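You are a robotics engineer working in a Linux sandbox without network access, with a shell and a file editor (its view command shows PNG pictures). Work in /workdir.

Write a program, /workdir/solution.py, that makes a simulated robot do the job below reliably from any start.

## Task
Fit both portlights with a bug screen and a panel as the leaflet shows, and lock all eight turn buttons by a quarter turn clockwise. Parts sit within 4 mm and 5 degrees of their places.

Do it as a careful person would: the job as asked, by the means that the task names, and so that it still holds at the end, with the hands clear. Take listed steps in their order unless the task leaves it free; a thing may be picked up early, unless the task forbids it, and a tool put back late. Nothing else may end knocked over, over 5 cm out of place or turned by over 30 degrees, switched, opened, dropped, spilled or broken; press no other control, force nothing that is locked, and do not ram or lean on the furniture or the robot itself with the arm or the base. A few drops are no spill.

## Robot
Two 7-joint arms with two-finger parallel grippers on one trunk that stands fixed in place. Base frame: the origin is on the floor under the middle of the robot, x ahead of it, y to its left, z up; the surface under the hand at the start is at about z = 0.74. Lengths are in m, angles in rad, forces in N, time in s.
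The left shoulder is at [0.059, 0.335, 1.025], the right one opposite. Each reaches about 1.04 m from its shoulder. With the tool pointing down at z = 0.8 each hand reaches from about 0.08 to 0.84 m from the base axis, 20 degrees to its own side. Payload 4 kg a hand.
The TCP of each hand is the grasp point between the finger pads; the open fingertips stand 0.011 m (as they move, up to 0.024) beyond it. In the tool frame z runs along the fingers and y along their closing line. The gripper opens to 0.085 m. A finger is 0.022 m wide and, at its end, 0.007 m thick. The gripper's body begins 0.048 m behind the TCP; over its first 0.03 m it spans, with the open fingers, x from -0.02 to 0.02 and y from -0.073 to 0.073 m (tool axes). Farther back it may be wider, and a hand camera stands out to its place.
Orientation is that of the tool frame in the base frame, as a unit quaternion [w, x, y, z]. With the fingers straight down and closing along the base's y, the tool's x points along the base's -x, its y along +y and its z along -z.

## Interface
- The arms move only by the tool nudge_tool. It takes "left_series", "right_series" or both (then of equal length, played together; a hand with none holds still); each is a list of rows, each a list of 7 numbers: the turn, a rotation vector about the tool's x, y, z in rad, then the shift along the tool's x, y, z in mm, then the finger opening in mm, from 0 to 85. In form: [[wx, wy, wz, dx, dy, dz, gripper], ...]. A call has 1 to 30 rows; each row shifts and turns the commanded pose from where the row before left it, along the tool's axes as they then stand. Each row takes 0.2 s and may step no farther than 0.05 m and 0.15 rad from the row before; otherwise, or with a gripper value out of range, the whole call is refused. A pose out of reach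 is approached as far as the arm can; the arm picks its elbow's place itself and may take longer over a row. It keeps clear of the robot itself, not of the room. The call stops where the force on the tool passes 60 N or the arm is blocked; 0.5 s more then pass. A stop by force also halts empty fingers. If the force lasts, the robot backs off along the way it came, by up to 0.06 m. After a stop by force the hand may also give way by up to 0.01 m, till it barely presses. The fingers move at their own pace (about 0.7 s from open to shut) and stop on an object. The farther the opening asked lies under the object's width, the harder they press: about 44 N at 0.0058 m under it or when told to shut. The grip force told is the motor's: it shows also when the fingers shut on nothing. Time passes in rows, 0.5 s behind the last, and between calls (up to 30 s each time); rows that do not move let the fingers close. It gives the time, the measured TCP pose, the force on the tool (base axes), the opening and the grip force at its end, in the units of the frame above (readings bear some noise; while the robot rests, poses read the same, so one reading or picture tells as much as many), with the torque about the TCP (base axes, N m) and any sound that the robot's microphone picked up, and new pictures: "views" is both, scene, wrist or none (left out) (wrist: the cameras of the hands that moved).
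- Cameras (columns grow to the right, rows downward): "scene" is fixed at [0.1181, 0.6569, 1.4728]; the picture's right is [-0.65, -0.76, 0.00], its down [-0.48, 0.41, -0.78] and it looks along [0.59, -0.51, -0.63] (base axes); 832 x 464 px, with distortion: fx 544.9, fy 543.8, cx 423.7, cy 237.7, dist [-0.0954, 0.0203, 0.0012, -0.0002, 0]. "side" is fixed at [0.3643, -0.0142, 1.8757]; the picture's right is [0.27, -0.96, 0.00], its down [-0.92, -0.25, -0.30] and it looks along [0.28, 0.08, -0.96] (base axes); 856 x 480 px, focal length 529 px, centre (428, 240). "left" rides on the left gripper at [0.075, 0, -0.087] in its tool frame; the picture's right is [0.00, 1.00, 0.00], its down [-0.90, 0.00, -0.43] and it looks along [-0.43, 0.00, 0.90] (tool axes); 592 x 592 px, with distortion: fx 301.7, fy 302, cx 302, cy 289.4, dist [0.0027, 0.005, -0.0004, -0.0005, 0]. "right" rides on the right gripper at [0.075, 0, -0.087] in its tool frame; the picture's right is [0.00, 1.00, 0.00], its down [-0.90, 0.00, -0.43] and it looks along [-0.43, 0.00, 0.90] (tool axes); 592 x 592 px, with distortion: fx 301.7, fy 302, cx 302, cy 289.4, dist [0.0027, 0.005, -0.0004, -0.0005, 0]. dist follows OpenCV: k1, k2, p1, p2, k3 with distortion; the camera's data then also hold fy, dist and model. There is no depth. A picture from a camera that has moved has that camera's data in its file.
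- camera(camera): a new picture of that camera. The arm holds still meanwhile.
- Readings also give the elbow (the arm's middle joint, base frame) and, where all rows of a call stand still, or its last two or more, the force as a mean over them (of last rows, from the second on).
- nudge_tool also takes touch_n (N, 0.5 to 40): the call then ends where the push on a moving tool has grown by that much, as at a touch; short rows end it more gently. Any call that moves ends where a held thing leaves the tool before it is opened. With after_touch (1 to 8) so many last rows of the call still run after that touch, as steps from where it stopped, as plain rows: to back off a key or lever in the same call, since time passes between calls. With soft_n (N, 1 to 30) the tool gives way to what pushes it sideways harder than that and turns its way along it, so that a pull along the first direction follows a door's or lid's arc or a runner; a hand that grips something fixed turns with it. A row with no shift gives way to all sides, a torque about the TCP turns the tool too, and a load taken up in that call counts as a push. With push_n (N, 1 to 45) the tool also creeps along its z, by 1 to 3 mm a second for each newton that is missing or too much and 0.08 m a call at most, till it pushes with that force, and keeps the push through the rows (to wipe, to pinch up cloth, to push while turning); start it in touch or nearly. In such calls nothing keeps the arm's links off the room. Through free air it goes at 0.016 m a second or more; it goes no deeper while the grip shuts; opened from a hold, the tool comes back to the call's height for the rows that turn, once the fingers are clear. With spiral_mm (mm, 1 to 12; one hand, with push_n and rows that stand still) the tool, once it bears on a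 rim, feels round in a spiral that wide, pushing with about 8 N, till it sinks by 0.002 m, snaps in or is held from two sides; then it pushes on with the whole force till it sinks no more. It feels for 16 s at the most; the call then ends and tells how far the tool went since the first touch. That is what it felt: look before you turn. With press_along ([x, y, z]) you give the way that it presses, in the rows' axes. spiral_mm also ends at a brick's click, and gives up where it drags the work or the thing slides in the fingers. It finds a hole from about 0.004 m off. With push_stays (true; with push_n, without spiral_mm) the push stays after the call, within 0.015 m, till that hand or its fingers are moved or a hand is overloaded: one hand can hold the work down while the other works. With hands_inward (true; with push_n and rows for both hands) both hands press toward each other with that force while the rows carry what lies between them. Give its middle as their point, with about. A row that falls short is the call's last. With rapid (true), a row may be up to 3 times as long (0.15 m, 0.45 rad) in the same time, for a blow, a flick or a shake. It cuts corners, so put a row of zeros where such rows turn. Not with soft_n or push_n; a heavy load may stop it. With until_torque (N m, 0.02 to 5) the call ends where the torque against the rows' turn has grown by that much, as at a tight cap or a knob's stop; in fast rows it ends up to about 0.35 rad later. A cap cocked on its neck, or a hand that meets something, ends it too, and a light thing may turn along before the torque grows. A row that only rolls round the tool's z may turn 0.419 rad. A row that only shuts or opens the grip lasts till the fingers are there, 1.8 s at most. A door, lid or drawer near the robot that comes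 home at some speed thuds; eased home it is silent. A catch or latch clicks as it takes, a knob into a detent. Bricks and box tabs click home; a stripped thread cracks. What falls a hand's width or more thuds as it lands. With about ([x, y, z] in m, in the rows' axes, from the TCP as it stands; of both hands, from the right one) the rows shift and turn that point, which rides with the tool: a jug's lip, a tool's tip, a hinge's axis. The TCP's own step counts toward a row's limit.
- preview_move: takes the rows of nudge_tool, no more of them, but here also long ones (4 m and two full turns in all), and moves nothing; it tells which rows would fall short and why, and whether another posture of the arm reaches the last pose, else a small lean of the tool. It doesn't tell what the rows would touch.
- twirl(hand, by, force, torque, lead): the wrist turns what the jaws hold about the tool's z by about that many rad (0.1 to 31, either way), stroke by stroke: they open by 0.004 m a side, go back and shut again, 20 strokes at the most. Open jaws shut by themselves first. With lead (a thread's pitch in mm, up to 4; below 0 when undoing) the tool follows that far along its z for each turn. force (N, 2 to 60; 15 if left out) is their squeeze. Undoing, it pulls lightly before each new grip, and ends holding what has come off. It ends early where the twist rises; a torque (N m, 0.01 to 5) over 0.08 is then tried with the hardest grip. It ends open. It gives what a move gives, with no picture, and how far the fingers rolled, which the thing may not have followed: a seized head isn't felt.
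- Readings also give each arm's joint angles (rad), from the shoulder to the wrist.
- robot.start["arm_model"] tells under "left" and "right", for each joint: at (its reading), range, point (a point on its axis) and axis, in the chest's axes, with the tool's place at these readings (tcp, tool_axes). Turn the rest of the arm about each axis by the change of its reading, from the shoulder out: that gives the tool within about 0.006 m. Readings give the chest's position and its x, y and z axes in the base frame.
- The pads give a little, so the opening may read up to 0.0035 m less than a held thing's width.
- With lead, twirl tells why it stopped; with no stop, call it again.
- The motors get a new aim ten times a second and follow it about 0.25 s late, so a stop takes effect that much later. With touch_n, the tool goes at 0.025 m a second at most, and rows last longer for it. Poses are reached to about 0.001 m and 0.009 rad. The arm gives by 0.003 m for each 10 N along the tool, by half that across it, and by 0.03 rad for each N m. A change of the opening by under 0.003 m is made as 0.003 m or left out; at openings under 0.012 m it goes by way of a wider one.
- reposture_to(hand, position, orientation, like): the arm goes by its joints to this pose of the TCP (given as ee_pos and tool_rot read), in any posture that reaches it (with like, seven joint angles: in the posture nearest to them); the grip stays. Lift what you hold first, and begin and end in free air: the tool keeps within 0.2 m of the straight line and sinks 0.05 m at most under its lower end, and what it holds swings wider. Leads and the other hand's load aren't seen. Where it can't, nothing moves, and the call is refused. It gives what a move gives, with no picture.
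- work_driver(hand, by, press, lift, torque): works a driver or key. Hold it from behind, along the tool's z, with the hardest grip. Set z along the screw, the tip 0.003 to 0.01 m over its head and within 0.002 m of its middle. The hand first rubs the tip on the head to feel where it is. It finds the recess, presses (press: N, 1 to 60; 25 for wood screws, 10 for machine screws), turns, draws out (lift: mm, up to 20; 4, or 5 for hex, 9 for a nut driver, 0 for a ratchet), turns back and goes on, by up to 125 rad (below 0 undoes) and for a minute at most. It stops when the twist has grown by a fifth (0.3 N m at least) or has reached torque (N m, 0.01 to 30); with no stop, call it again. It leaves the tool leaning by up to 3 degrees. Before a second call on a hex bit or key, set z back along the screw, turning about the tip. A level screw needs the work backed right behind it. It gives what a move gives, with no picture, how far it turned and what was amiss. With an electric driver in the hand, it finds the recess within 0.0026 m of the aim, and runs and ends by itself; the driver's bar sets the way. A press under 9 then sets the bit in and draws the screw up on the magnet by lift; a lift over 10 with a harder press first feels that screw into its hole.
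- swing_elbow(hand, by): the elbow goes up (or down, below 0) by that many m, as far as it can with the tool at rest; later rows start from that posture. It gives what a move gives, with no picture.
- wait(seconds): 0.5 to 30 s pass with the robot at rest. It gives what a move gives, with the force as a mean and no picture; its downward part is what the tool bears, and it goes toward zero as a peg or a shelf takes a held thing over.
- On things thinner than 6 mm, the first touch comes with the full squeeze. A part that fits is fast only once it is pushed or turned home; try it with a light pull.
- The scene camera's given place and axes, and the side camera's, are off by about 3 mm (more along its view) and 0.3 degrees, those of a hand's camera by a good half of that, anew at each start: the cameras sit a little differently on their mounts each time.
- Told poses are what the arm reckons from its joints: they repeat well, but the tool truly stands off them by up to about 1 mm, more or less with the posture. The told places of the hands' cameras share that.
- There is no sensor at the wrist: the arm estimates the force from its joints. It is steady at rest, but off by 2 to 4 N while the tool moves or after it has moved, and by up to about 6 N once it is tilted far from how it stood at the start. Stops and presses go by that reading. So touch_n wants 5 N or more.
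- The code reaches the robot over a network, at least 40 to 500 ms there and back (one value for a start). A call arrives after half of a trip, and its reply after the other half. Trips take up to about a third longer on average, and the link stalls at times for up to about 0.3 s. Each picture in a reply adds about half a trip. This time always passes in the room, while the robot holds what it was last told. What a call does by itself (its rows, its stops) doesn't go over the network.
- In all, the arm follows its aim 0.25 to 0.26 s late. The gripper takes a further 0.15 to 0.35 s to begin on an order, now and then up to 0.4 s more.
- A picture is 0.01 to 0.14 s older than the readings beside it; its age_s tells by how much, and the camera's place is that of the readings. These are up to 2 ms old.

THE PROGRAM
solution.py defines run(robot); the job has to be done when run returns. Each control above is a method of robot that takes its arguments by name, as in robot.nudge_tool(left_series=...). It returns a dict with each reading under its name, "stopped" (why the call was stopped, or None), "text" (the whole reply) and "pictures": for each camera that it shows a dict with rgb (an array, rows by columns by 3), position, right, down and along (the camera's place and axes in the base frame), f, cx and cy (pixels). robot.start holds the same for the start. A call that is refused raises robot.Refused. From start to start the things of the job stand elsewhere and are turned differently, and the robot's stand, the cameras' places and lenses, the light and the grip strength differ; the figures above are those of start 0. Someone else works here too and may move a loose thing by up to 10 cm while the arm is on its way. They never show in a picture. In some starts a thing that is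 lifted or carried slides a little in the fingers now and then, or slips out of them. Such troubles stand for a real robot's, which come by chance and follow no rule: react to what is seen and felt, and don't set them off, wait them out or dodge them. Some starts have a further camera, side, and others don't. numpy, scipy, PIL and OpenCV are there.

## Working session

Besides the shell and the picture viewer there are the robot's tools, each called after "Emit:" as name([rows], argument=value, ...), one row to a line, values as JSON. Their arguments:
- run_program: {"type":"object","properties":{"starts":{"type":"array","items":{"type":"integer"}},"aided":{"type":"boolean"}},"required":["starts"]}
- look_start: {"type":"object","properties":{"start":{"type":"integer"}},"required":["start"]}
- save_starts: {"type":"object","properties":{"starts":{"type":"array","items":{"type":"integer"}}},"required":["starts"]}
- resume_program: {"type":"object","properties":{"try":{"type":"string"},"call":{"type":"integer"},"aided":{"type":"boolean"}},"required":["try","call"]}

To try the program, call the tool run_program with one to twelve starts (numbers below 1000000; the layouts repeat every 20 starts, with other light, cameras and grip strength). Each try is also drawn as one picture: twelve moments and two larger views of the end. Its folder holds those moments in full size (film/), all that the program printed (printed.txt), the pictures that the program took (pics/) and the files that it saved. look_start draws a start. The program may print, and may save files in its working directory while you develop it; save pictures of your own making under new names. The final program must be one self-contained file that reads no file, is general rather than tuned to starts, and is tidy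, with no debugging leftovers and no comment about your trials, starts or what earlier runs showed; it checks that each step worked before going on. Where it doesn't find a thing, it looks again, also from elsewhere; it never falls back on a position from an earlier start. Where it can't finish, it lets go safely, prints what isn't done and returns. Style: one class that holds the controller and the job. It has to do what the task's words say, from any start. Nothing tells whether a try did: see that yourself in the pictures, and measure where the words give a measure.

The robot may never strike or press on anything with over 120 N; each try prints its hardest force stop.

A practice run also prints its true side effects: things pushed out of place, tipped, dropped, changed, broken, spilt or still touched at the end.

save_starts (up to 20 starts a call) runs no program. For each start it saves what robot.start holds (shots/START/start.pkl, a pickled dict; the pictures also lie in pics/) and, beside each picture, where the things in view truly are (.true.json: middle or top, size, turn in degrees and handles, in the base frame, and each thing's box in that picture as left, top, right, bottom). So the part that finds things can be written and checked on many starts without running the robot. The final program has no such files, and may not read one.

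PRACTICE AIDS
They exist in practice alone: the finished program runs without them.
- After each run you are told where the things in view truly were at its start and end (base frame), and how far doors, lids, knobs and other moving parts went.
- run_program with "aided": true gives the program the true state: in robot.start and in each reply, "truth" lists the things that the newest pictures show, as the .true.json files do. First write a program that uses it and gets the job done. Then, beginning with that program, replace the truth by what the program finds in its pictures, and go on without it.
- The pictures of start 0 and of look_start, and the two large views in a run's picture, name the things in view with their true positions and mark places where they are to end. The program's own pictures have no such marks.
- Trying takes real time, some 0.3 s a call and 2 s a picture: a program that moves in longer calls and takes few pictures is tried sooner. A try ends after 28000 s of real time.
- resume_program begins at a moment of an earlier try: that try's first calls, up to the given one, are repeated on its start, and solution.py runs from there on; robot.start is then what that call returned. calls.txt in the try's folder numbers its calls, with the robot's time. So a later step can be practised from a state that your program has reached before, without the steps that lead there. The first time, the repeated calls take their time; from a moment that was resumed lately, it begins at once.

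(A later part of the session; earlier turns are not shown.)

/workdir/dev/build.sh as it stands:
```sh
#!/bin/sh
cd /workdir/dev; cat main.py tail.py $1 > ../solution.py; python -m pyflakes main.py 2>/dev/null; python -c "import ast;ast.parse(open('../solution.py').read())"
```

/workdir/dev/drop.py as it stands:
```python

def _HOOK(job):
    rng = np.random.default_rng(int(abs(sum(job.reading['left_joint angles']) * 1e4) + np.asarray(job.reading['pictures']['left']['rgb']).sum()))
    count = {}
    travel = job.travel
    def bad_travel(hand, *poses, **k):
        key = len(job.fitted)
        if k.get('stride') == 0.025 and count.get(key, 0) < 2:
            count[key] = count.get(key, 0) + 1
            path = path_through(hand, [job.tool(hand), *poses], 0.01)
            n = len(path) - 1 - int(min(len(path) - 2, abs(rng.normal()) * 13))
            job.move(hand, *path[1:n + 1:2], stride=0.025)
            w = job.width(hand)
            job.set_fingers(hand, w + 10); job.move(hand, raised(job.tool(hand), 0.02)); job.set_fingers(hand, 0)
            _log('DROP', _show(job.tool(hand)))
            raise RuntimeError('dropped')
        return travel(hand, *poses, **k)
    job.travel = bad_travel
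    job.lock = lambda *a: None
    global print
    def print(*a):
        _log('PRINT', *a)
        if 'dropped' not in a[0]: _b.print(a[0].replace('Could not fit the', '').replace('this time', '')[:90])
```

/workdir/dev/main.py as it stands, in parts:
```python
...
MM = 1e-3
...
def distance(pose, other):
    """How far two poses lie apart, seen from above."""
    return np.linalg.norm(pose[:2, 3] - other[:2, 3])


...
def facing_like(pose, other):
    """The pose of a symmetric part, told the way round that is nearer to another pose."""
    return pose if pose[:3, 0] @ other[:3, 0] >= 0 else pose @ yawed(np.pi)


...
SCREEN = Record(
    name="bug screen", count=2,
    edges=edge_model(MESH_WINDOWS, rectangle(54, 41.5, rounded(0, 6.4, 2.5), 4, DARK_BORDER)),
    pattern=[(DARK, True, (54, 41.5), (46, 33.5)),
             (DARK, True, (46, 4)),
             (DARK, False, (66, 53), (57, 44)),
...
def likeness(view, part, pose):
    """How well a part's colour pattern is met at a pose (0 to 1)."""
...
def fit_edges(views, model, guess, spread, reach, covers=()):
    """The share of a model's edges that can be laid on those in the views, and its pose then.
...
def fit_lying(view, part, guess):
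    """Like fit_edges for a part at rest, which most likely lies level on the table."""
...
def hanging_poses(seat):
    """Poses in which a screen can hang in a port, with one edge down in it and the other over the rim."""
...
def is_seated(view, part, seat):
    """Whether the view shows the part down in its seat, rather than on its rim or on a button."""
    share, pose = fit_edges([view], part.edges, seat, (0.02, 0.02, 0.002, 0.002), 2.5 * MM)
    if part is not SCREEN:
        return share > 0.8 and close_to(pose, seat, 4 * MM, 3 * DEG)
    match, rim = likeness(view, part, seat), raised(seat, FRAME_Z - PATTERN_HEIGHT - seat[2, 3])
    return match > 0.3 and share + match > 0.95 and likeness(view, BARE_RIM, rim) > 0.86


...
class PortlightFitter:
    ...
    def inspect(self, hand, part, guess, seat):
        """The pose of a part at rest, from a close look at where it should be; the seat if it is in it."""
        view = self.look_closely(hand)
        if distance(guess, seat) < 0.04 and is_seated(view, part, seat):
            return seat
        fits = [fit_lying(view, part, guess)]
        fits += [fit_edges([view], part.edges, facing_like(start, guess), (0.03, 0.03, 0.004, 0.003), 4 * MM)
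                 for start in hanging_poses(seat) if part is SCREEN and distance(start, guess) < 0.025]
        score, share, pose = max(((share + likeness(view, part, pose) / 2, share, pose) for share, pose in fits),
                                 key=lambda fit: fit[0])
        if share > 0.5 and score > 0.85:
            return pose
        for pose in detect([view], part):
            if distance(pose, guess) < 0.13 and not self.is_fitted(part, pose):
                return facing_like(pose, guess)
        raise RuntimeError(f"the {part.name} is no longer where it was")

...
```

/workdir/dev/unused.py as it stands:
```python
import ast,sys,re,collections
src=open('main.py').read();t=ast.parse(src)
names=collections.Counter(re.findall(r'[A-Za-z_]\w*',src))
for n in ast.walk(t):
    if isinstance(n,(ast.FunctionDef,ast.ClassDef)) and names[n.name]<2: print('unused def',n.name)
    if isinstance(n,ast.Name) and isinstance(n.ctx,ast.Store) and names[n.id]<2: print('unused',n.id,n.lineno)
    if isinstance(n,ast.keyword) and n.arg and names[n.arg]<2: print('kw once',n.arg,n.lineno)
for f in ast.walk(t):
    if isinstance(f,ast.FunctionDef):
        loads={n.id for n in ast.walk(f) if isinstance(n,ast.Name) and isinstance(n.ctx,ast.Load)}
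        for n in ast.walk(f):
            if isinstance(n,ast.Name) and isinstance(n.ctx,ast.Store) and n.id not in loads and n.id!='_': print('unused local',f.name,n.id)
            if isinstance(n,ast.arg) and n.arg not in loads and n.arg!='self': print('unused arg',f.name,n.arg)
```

```bash
cd /workdir/dev; sed -i 's/share + match > 0.95 and likeness(view, BARE_RIM/share + match > 1.05 and likeness(view, BARE_RIM/' main.py; export OMP_NUM_THREADS=1 OPENBLAS_NUM_THREADS=1; (timeout 560 python t36.py 0 > o0.txt 2>&1 &); timeout 560 python t36.py 1 > o1.txt 2>&1; sleep 5; cat o0.txt; echo; cat o1.txt; python unused.py; ./build.sh drop.py
```

```text
table 47/47 share 0.71/0.88 rms [0.8 0.2 0.1 0.2 0.3 0.5] max [4.3 0.9 0.2 0.6 0.6 1.1]
table_close 47/47 share 0.75/0.93 rms [0. 0. 0. 0. 0. 0.] max [0.  0.  0.  0.  0.1 0.1]
held 69/69 share 0.83/0.95 rms [0.1 0.1 0.  0.  0.  0.1] max [0.7 0.4 0.1 0.2 0.1 0.3]
odd 22/22 share 0.68/0.80 rms [1.4 1.3 0.3 0.4 0.4 1.2] max [3.5 3.8 0.7 1.3 1.  2.8]
odd_close 22/22 share 0.73/0.91 rms [0.2 0.2 0.  0.  0.  0.1] max [0.4 0.6 0.1 0.  0.1 0.4]
hard 10/10 share 0.63/0.71 rms [1.1 1.5 0.3 0.4 0.4 0.7] max [2.7 2.3 0.6 0.8 0.7 1.5]

  none 012_start7 37 odd
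  bad 012_start7 47 odd 0.54 [0.9 1.3 1.1 5.  0.6 2. ] False
  bad 012_start7 48 odd_close 0.61 [0.4 4.1 0.4 2.8 0.2 8.9] False
  none 012_start7 33 hard
  none 012_start7 36 hard
  none 012_start7 42 hard
  bad 012_start7 45 hard 0.55 [0.2 0.9 0.3 5.  0.2 1.7] False
  none 014_start10 42 odd
  bad 014_start11 35 odd 0.61 [ 3.9 10.1  1.4  0.4  0.9  8.1] False
table 47/47 share 0.63/0.76 rms [0.9 0.3 0.1 0.2 0.3 0.3] max [4.3 1.7 0.3 0.6 0.6 0.8]
table_close 47/47 share 0.75/0.86 rms [0.4 0.  0.1 0.1 0.1 0.2] max [3.  0.2 0.2 0.3 0.3 0.6]
held 69/69 share 0.76/0.92 rms [0.4 0.3 0.1 0.3 0.1 0.2] max [0.9 1.1 0.3 1.3 0.2 0.6]
odd 18/22 share 0.51/0.70 rms [1.9 2.  0.3 0.5 0.4 1.6] max [5.4 4.4 0.8 1.5 1.1 3.3]
odd_close 21/22 share 0.66/0.79 rms [0.5 0.2 0.1 0.1 0.1 0.3] max [1.1 0.6 0.1 0.3 0.3 0.5]
hard 6/10 share 0.63/0.71 rms [1.4 1.7 0.3 0.2 0.3 0.6] max [2.7 2.3 0.4 0.4 0.6 1.5]
unused def __init__
kw once indexing 60
kw once size 511
kw once rcond 658
kw once orientation 968
unused local search_pattern match
unused local search_pattern match
```

Emit:
run_program(starts=[24,44,41])

```text
start 24: the program ran to its end; ended at 697 s after 272 calls; force stops 0; side effects: none; picture: runs/015_start24/film.png
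truly, at the start (base frame, m): bug screen middle [0.886, 0.374, 0.75], turned 107.0 degrees; blue window panel middle [0.621, -0.353, 0.753], turned 83.0 degrees; bug screen middle [0.834, -0.275, 0.75], turned -62.0 degrees; beige shade panel middle [0.663, 0.424, 0.753], turned -137.0 degrees; first portlight turn button middle [0.599, 0.27, 0.782], turned to 0.0 degrees (shut 0.0, open 90.0); sixth portlight turn button middle [0.599, -0.13, 0.782], turned to 0.0 degrees (shut 0.0, open 90.0); fifth portlight turn button middle [0.599, -0.03, 0.782], turned to 0.0 degrees (shut 0.0, open 90.0); second portlight turn button middle [0.599, 0.17, 0.782], turned to 0.0 degrees (shut 0.0, open 90.0); third portlight turn button middle [0.721, 0.27, 0.782], turned to 0.0 degrees (shut 0.0, open 90.0); eighth portlight turn button middle [0.721, -0.13, 0.782], turned to 0.0 degrees (shut 0.0, open 90.0); seventh portlight turn button middle [0.721, -0.03, 0.782], turned to 0.0 degrees (shut 0.0, open 90.0); fourth portlight turn button middle [0.721, 0.17, 0.782], turned to 0.0 degrees (shut 0.0, open 90.0)
truly, at the end (base frame, m): bug screen middle [0.659, 0.22, 0.757], turned -90.0 degrees; blue window panel middle [0.66, 0.221, 0.783], turned -90.0 degrees; bug screen middle [0.659, -0.081, 0.757], turned -90.0 degrees; beige shade panel middle [0.661, -0.08, 0.783], turned -90.0 degrees; white kit box left lid wing middle [0.607, -0.678, 0.741], turned to 0.0 degrees (shut 90.0, open 0.0); first portlight turn button middle [0.599, 0.27, 0.782], turned to 0.0 degrees (shut 0.0, open 90.0); white kit box lid flap middle [0.71, -0.596, 0.741], turned to 0.0 degrees (shut 90.0, open 0.0); white kit box left back ear middle [0.596, -0.771, 0.741], turned to 0.0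 degrees (shut 90.0, open 0.0)
truly, parts that move: first portlight turn button turns from 0 (shut) to 90 (open) degrees: 0 at the start, 0 to 0 on the way, 0 at the end; sixth portlight turn button turns from 0 (shut) to 90 (open) degrees: 0 at the start, 0 to 0 on the way, 0 at the end; fifth portlight turn button turns from 0 (shut) to 90 (open) degrees: 0 at the start, 0 to 0 on the way, 0 at the end; second portlight turn button turns from 0 (shut) to 90 (open) degrees: 0 at the start, 0 to 0 on the way, 0 at the end; third portlight turn button turns from 0 (shut) to 90 (open) degrees: 0 at the start, 0 to 0 on the way, 0 at the end; eighth portlight turn button turns from 0 (shut) to 90 (open) degrees: 0 at the start, 0 to 0 on the way, 0 at the end; seventh portlight turn button turns from 0 (shut) to 90 (open) degrees: 0 at the start, 0 to 0 on the way, 0 at the end; fourth portlight turn button turns from 0 (shut) to 90 (open) degrees: 0 at the start, 0 to 0.4 on the way, 0.4 at the end
All done.

start 44: the program ran to its end; ended at 712 s after 287 calls; force stops 0; side effects: none; picture: runs/015_start44/film.png
truly, at the start (base frame, m): bug screen middle [0.886, 0.374, 0.75], turned 107.0 degrees; blue window panel middle [0.621, -0.353, 0.753], turned 83.0 degrees; bug screen middle [0.834, -0.275, 0.75], turned -62.0 degrees; beige shade panel middle [0.663, 0.424, 0.753], turned -137.0 degrees; sixth portlight turn button middle [0.599, -0.13, 0.782], turned to 0.0 degrees (shut 0.0, open 90.0); fifth portlight turn button middle [0.599, -0.03, 0.782], turned to 0.0 degrees (shut 0.0, open 90.0); first portlight turn button middle [0.599, 0.27, 0.782], turned to 0.0 degrees (shut 0.0, open 90.0); eighth portlight turn button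 middle [0.721, -0.13, 0.782], turned to 0.0 degrees (shut 0.0, open 90.0); second portlight turn button middle [0.599, 0.17, 0.782], turned to 0.0 degrees (shut 0.0, open 90.0); seventh portlight turn button middle [0.721, -0.03, 0.782], turned to 0.0 degrees (shut 0.0, open 90.0); third portlight turn button middle [0.721, 0.27, 0.782], turned to 0.0 degrees (shut 0.0, open 90.0); fourth portlight turn button middle [0.721, 0.17, 0.782], turned to 0.0 degrees (shut 0.0, open 90.0)
truly, at the end (base frame, m): bug screen middle [0.661, 0.219, 0.757], turned -90.0 degrees; blue window panel middle [0.661, 0.22, 0.783], turned -90.0 degrees; bug screen middle [0.659, -0.08, 0.757], turned -90.0 degrees; beige shade panel middle [0.66, -0.081, 0.783], turned -90.0 degrees; white kit box left lid wing middle [0.607, -0.678, 0.741], turned to 0.0 degrees (shut 90.0, open 0.0); first portlight turn button middle [0.599, 0.27, 0.782], turned to 0.0 degrees (shut 0.0, open 90.0); white kit box lid flap middle [0.71, -0.596, 0.741], turned to 0.0 degrees (shut 90.0, open 0.0); white kit box left back ear middle [0.596, -0.771, 0.741], turned to 0.0 degrees (shut 90.0, open 0.0)
truly, parts that move: sixth portlight turn button turns from 0 (shut) to 90 (open) degrees: 0 at the start, 0 to 0 on the way, 0 at the end; fifth portlight turn button turns from 0 (shut) to 90 (open) degrees: 0 at the start, 0 to 0 on the way, 0 at the end; first portlight turn button turns from 0 (shut) to 90 (open) degrees: 0 at the start, 0 to 0 on the way, 0 at the end; eighth portlight turn button turns from 0 (shut) to 90 (open) degrees: 0 at the start, 0 to 0 on the way, 0 at the end; second portlight turn button turns from 0 (shut) to 90 (open) degrees: 0 at the start, 0 to 0 on the way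, 0 at the end; seventh portlight turn button turns from 0 (shut) to 90 (open) degrees: 0 at the start, 0 to 0 on the way, 0 at the end; third portlight turn button turns from 0 (shut) to 90 (open) degrees: 0 at the start, 0 to 0 on the way, 0 at the end; fourth portlight turn button turns from 0 (shut) to 90 (open) degrees: 0 at the start, 0 to 0 on the way, 0 at the end
 blue window panel : the left hand did not arrive (stopped in row 4 (left hand): the held 
All done.

start 41: the program ran to its end; ended at 511 s after 217 calls; force stops 0; side effects: none; picture: runs/015_start41/film.png
truly, at the start (base frame, m): bug screen middle [0.825, 0.335, 0.75], turned -137.0 degrees; blue window panel middle [0.639, -0.423, 0.753], turned -97.0 degrees; bug screen middle [0.866, -0.327, 0.75], turned -134.0 degrees; beige shade panel middle [0.617, 0.334, 0.753], turned -83.0 degrees; sixth portlight turn button middle [0.599, -0.23, 0.782], turned to 0.0 degrees (shut 0.0, open 90.0); fifth portlight turn button middle [0.599, -0.13, 0.782], turned to 0.0 degrees (shut 0.0, open 90.0); eighth portlight turn button middle [0.721, -0.23, 0.782], turned to 0.0 degrees (shut 0.0, open 90.0); seventh portlight turn button middle [0.721, -0.13, 0.782], turned to 0.0 degrees (shut 0.0, open 90.0); second portlight turn button middle [0.599, 0.07, 0.782], turned to 0.0 degrees (shut 0.0, open 90.0); first portlight turn button middle [0.599, 0.17, 0.782], turned to 0.0 degrees (shut 0.0, open 90.0); fourth portlight turn button middle [0.721, 0.07, 0.782], turned to 0.0 degrees (shut 0.0, open 90.0); third portlight turn button middle [0.721, 0.17, 0.782], turned to 0.0 degrees (shut 0.0, open 90.0)
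truly, at the end (base frame, m): bug screen middle [0.661, 0.12, 0.757], turned 90.0 degrees; blue window panel middle [0.66, 0.12, 0.783], turned -90.0 degrees; bug screen middle [0.66, -0.18, 0.757], turned -90.0 degrees; beige shade panel middle [0.661, -0.179, 0.783], turned -90.0 degrees; sixth portlight turn button middle [0.599, -0.23, 0.782], turned to 0.0 degrees (shut 0.0, open 90.0); white kit box left lid wing middle [0.607, -0.778, 0.741], turned to 0.0 degrees (shut 90.0, open 0.0)
truly, parts that move: sixth portlight turn button turns from 0 (shut) to 90 (open) degrees: 0 at the start, 0 to 0 on the way, 0 at the end; fifth portlight turn button turns from 0 (shut) to 90 (open) degrees: 0 at the start, 0 to 0 on the way, 0 at the end; eighth portlight turn button turns from 0 (shut) to 90 (open) degrees: 0 at the start, 0 to 0 on the way, 0 at the end; seventh portlight turn button turns from 0 (shut) to 90 (open) degrees: 0 at the start, 0 to 0 on the way, 0 at the end; second portlight turn button turns from 0 (shut) to 90 (open) degrees: 0 at the start, 0 to 0.1 on the way, 0 at the end; first portlight turn button turns from 0 (shut) to 90 (open) degrees: 0 at the start, 0 to 0 on the way, 0 at the end; fourth portlight turn button turns from 0 (shut) to 90 (open) degrees: 0 at the start, 0 to 0 on the way, 0 at the end; third portlight turn button turns from 0 (shut) to 90 (open) degrees: 0 at the start, 0 to 0 on the way, 0 at the end
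 right bug screen : the bug screen is no longer where it was.
All done.
```

```bash
cd /workdir/dev; grep -n -B8 -A26 "PRINT.*did not arrive" ../runs/015_start44/log.txt | cut -c1-230; grep -c DROP ../runs/015_*/log.txt
```

```text
260-    fit_lying v58 blue  1.00 (656.9 159.5 787.7 | 0.4 -12.7 89.0) d [ 0.7 -0.2  0.1  1.8  0.2  1.4]
261-pick_up t=464 ['blue window panel']
262-  send l 3  t=466 (653.3 152.8 850.6 | -167.0 -10.8 -3.6) F [1.5, -1.4, 0.3] w 0.0445 q [ 0.3  0.9 -0.2  1.2  0.5  1.  -0.7]  
263-    fit_lying v59 blue  1.00 (657.1 159.7 787.9 | 0.3 -12.6 89.0) d [-0.1  0.   0.   0.2 -0.2  0.1]
264-  send l 8 {'touch_n': 9} t=470 (653.7 152.0 819.3 | -167.0 -10.8 -3.6) F [0.3, -0.2, 0.9] w 0.0445 q [ 0.3  0.9 -0.2  1.3  0.6  1.  -0.7]  
265-  send l 2  t=472 (653.8 152.0 819.6 | -167.0 -10.8 -3.6) F [0.5, -0.6, 0.9] w 0.0141 q [ 0.3  0.9 -0.2  1.3  0.6  1.  -0.7]  
266-put_down t=472 ['blue window panel']
267-  send l 4  t=474 (653.5 152.4 865.0 | -167.1 -10.9 -3.6) F [0.7, -0.4, -0.6] w 0.0 q [ 0.3  0.8 -0.2  1.2  0.5  1.1 -0.7]  stopped in row 4 (left hand): the held thing left the tool; the comman
268:PRINT Could not fit the blue window panel this time: the left hand did not arrive (stopped in row 4 (left hand): the held thing left the tool; the commanded pose is now the measured one).
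269-let_go t=474 ['left']
270-  send l 2  t=475 (653.5 152.5 865.0 | -167.0 -10.8 -3.6) F [0.7, -0.5, -0.2] w 0.016 q [ 0.3  0.8 -0.2  1.2  0.5  1.1 -0.7]  
271-  send l 2  t=477 (653.0 152.2 879.6 | -167.0 -10.8 -3.6) F [0.5, 0.1, -1.9] w 0.016 q [ 0.3  0.8 -0.2  1.2  0.5  1.1 -0.7]  
272-let_go t=477 ['right']
273-attempt t=477 ['fit the blue window panel', 'blue window panel', 'left']
274-  send r 6  t=479 (500.6 -550.2 1079.3 | 179.8 -28.8 0.2) F [-3.7, 2.0, 2.3] w 0.0848 q [-0.1  0.2  0.7  1.7 -0.5  1.   1. ]  
275-  send l 9  t=481 (500.4 -0.0 1080.0 | 179.8 -28.6 0.3) F [0.2, -0.2, -0.2] w 0.0851 q [ 0.6  0.3 -0.3  1.5  0.5  1.1 -1.1]  
276-    detect v60 blue window panel ['(655.6 162.9 786.0 | 0.1 -0.4 88.9)']
277-  send r 6  t=488 (449.8 -529.8 1080.9 | -180.0 -22.8 -25.7) F [-1.9, 0.0, 2.3] w 0.0848 q [ 0.2  0.   0.7  1.8 -0.   0.9  0.1]  
278-  preview every row is in reach
279-  PLAN left cost 0.8 lean 0.10 heading 89 24 (659.8 219.6 769.6 | 0.0 0.0 -90.0) slew -0 gap 123 72
280-  send l 17  t=493 (656.3 158.1 938.8 | -179.7 -6.6 88.8) F [0.9, -1.2, -0.5] w 0.0851 q [ 0.3  0.9 -0.   0.9  0.1  1.5 -1.9]  
281-    fit_lying v62 blue  1.00 (655.1 163.1 788.5 | -0.0 -0.2 88.8) d [-0.1  0.2 -0.1  0.2  0.6  2.5]
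282-pick_up t=494 ['blue window panel']
283-  send l 3  t=495 (655.7 161.4 851.3 | 179.6 -5.8 89.2) F [1.1, -1.0, 0.4] w 0.0544 q [ 0.3  0.9 -0.   1.   0.1  1.2 -1.9]  
284-    fit_lying v63 blue  1.00 (654.9 163.4 788.5 | -0.1 -0.1 88.8) d [-0.   0.2  0.   0.3  0.2  0. ]
285-  send l 8 {'touch_n': 9} t=499 (654.7 161.3 821.0 | 179.7 -5.8 88.6) F [0.0, -0.9, 1.5] w 0.0544 q [ 0.3  1.  -0.   1.1  0.1  1.1 -1.9]  
286-  send l 2  t=501 (654.5 161.3 821.2 | 180.0 -5.9 88.5) F [-0.1, -0.8, 1.7] w 0.025 q [ 0.3  1.  -0.   1.1  0.1  1.2 -1.9]  
287-put_down t=501 ['blue window panel']
288-  send l 2  t=502 (654.9 161.2 847.1 | 180.0 -5.9 88.5) F [0.4, 0.1, -1.4] w 0.025 q [ 0.3  0.9 -0.   1.   0.1  1.2 -1.9]  
289-    fit_freely v64 blue  0.99 (654.4 163.4 814.4 | -0.1 -0.2 88.8) d [-0.1  0.   0.3  0.5  0.5  0.3]
290-  send l 53  t=516 (658.8 219.2 846.3 | 180.0 -6.2 -80.5) F [0.5, -1.0, -0.7] w 0.025 q [-0.2  1.  -0.8  1.2  0.6  1.2  0.9]  
291-  send l 2  t=518 (659.0 219.1 846.5 | 180.0 -6.2 -80.5) F [0.5, -0.7, 0.1] w 0.0352 q [-0.2  1.  -0.8  1.2  0.6  1.2  0.9]  
292-  send l 1  t=519 (659.4 219.4 866.5 | 180.0 -6.2 -80.5) F [-0.6, -0.5, 0.4] w 0.0352 q [-0.2  1.  -0.8  1.1  0.6  1.2  0.9]  
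293-  send l 2  t=521 (659.5 219.2 866.4 | 180.0 -6.2 -80.5) F [-0.6, -0.6, 0.9] w 0.0 q [-0.2  1.  -0.8  1.1  0.6  1.2  0.9]  
294-DROP (659.5 219.2 866.4 | 180.0 -6.2 -80.5)
../runs/015_start24/log.txt:8
../runs/015_start41/log.txt:7
../runs/015_start44/log.txt:8
```

```bash
cd /workdir/dev; python - <<'E'
s=open('main.py').read()
def rep(a,b):
    global s
    assert s.count(a)==1,(a,s.count(a))
    s=s.replace(a,b)
rep('''        fits = [fit_lying(view, part, guess)]
        fits += [fit_edges([view], part.edges, facing_like(start, guess), (0.03, 0.03, 0.004, 0.003), 4 * MM)
                 for start in hanging_poses(seat) if part is SCREEN and distance(start, guess) < 0.025]
        score, share, pose = max(((share + likeness(view, part, pose) / 2, share, pose) for share, pose in fits),
                                 key=lambda fit: fit[0])
        if share > 0.5 and score > 0.85:
            return pose
''','''        fits = [fit_lying(view, part, guess)]
        if part is SCREEN:
            fits += [fit_edges([view], part.edges, facing_like(start, guess), (0.03, 0.03, 0.004, 0.003), 4 * MM)
                     for start in hanging_poses(seat) if distance(start, guess) < 0.025]
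        scores = [share + likeness(view, part, pose) / 2 for share, pose in fits]
        share, pose = fits[np.argmax(scores)]
        if share > 0.5 and max(scores) > 0.85:
            return pose
''')
open('main.py','w').write(s)
E
diff main_v3.py main.py; awk 'length>120' main.py; grep -n -i -E "start [0-9]|trial|debug|run [0-9]|open\(|pickle|truth" main.py; cp main.py ../solution.py; cp main.py main_v4.py; python -c "import ast;ast.parse(open('../solution.py').read())"; md5sum ../solution.py
```

```text
53a54
> TABLE_BRIGHTNESS = 120
232c233
<     name="bug screen",
---
>     name="bug screen", count=2,
241a243
>     count=1,
323,325c325,332
< def colour_classes(colours, table):
<     """How likely each colour is warm (like the table's), blue, dark or pale."""
<     coolness = colours[..., 1] - table[1]
---
> def balance(view, table):
>     """Evens out light and camera: gives the table's colour a set brightness and no hue."""
>     view.colour = np.float32((view.colour - (0, *table[1:])) * (TABLE_BRIGHTNESS / table[0], 1, 1))
> 
> 
> def colour_classes(colours):
>     """How likely each balanced colour is warm (like the table's), blue, dark or pale."""
>     brightness, coolness = colours[..., 0] / TABLE_BRIGHTNESS, colours[..., 1]
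327c334
<     dark = (1 - warm - blue) * expit((1 - colours[..., 0] / table[0]) / 0.06)
---
>     dark = (1 - warm - blue) * expit((1 - brightness) / 0.06)
336c343
<         total, count = total + seen * (colour_classes(colours, view.table) - 0.5), count + seen
---
>         total, count = total + seen * (colour_classes(colours) - 0.5), count + seen
372c379
<     classes, seen = colour_classes(sample(view.colour, pixels), view.table), sample(view.free, pixels) > 0.99
---
>     classes, seen = colour_classes(sample(view.colour, pixels)), sample(view.free, pixels) > 0.99
420c427
<     texture = ndimage.grey_closing(60 * np.tanh(np.abs(contrasts)[..., 0].mean(0) / 40), (1, 9))
---
>     texture = ndimage.grey_closing(100 * np.tanh(np.abs(contrasts)[..., 0].mean(0) / 40), (1, 9))
535a543,551
> def hanging_poses(seat):
>     """Poses in which a screen can hang in a port, with one edge down in it and the other over the rim."""
>     for quarters in range(4):
>         side, half = yawed(quarters * np.pi / 2), SCREEN.half_size[quarters % 2]
>         for sunk in np.linspace(half, 2 * half, 8):
>             rim = pose_of(((half + 1) * MM, 0, FRAME_Z - seat[2, 3]), (0, -np.arcsin(28 / sunk), 0))
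>             yield seat @ side @ rim @ pose_of(((half - sunk) * MM, 0, 0)) @ side.T
> 
> 
541,542c557,558
<     rim = raised(seat, FRAME_Z - PATTERN_HEIGHT - seat[2, 3])
<     return share > 0.3 and likeness(view, part, seat) > 0.3 and likeness(view, BARE_RIM, rim) > 0.86
---
>     match, rim = likeness(view, part, seat), raised(seat, FRAME_Z - PATTERN_HEIGHT - seat[2, 3])
>     return match > 0.3 and share + match > 1.05 and likeness(view, BARE_RIM, rim) > 0.86
677c693,694
<         """The pose of the loose part of this kind that lies nearest to a seat."""
---
>         """The pose of the loose part of this kind that lies nearest to a seat; looks on while one is missing."""
>         poses, loose = [], part.count - sum(part is other for other, _ in self.fitted)
679,683c696,703
<             poses = [pose for pose in detect(views, part)
<                      if not self.is_fitted(part, pose) and self.clearance([pose], np.zeros((1, 3))) > -0.02]
<             if poses:
<                 return min(poses, key=lambda pose: distance(pose, seat))
<         raise RuntimeError(f"the {part.name} is not in sight")
---
>             poses += [pose for pose in detect(views, part)
>                       if not self.is_fitted(part, pose) and self.clearance([pose], np.zeros((1, 3))) > -0.02
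>                       and all(distance(pose, other) > 0.07 for other in poses)]
>             if len(poses) >= loose:
>                 break
>         if not poses:
>             raise RuntimeError(f"the {part.name} is not in sight")
>         return min(poses, key=lambda pose: distance(pose, seat))
690,691c710,716
<         share, pose = fit_lying(view, part, guess)
<         if share > 0.55 and share + likeness(view, part, pose) / 2 > 0.88:
---
>         fits = [fit_lying(view, part, guess)]
>         if part is SCREEN:
>             fits += [fit_edges([view], part.edges, facing_like(start, guess), (0.03, 0.03, 0.004, 0.003), 4 * MM)
>                      for start in hanging_poses(seat) if distance(start, guess) < 0.025]
>         scores = [share + likeness(view, part, pose) / 2 for share, pose in fits]
>         share, pose = fits[np.argmax(scores)]
>         if share > 0.5 and max(scores) > 0.85:
772c797
<         self.grasp(hand, pose @ plan.grip, plan.width)
---
>         self.grasp(hand, (seen if share > 0.7 else pose) @ plan.grip, plan.width)
892c917
<             view.table = self.table[hand]
---
>             balance(view, self.table[hand])
490:        def misfit(trial):
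491:            return np.concatenate([((project(view, apply(trial, points)) - found) * normal).sum(1)
0915a89bdb1aa4b3ce66ef2697d4356d  ../solution.py
```

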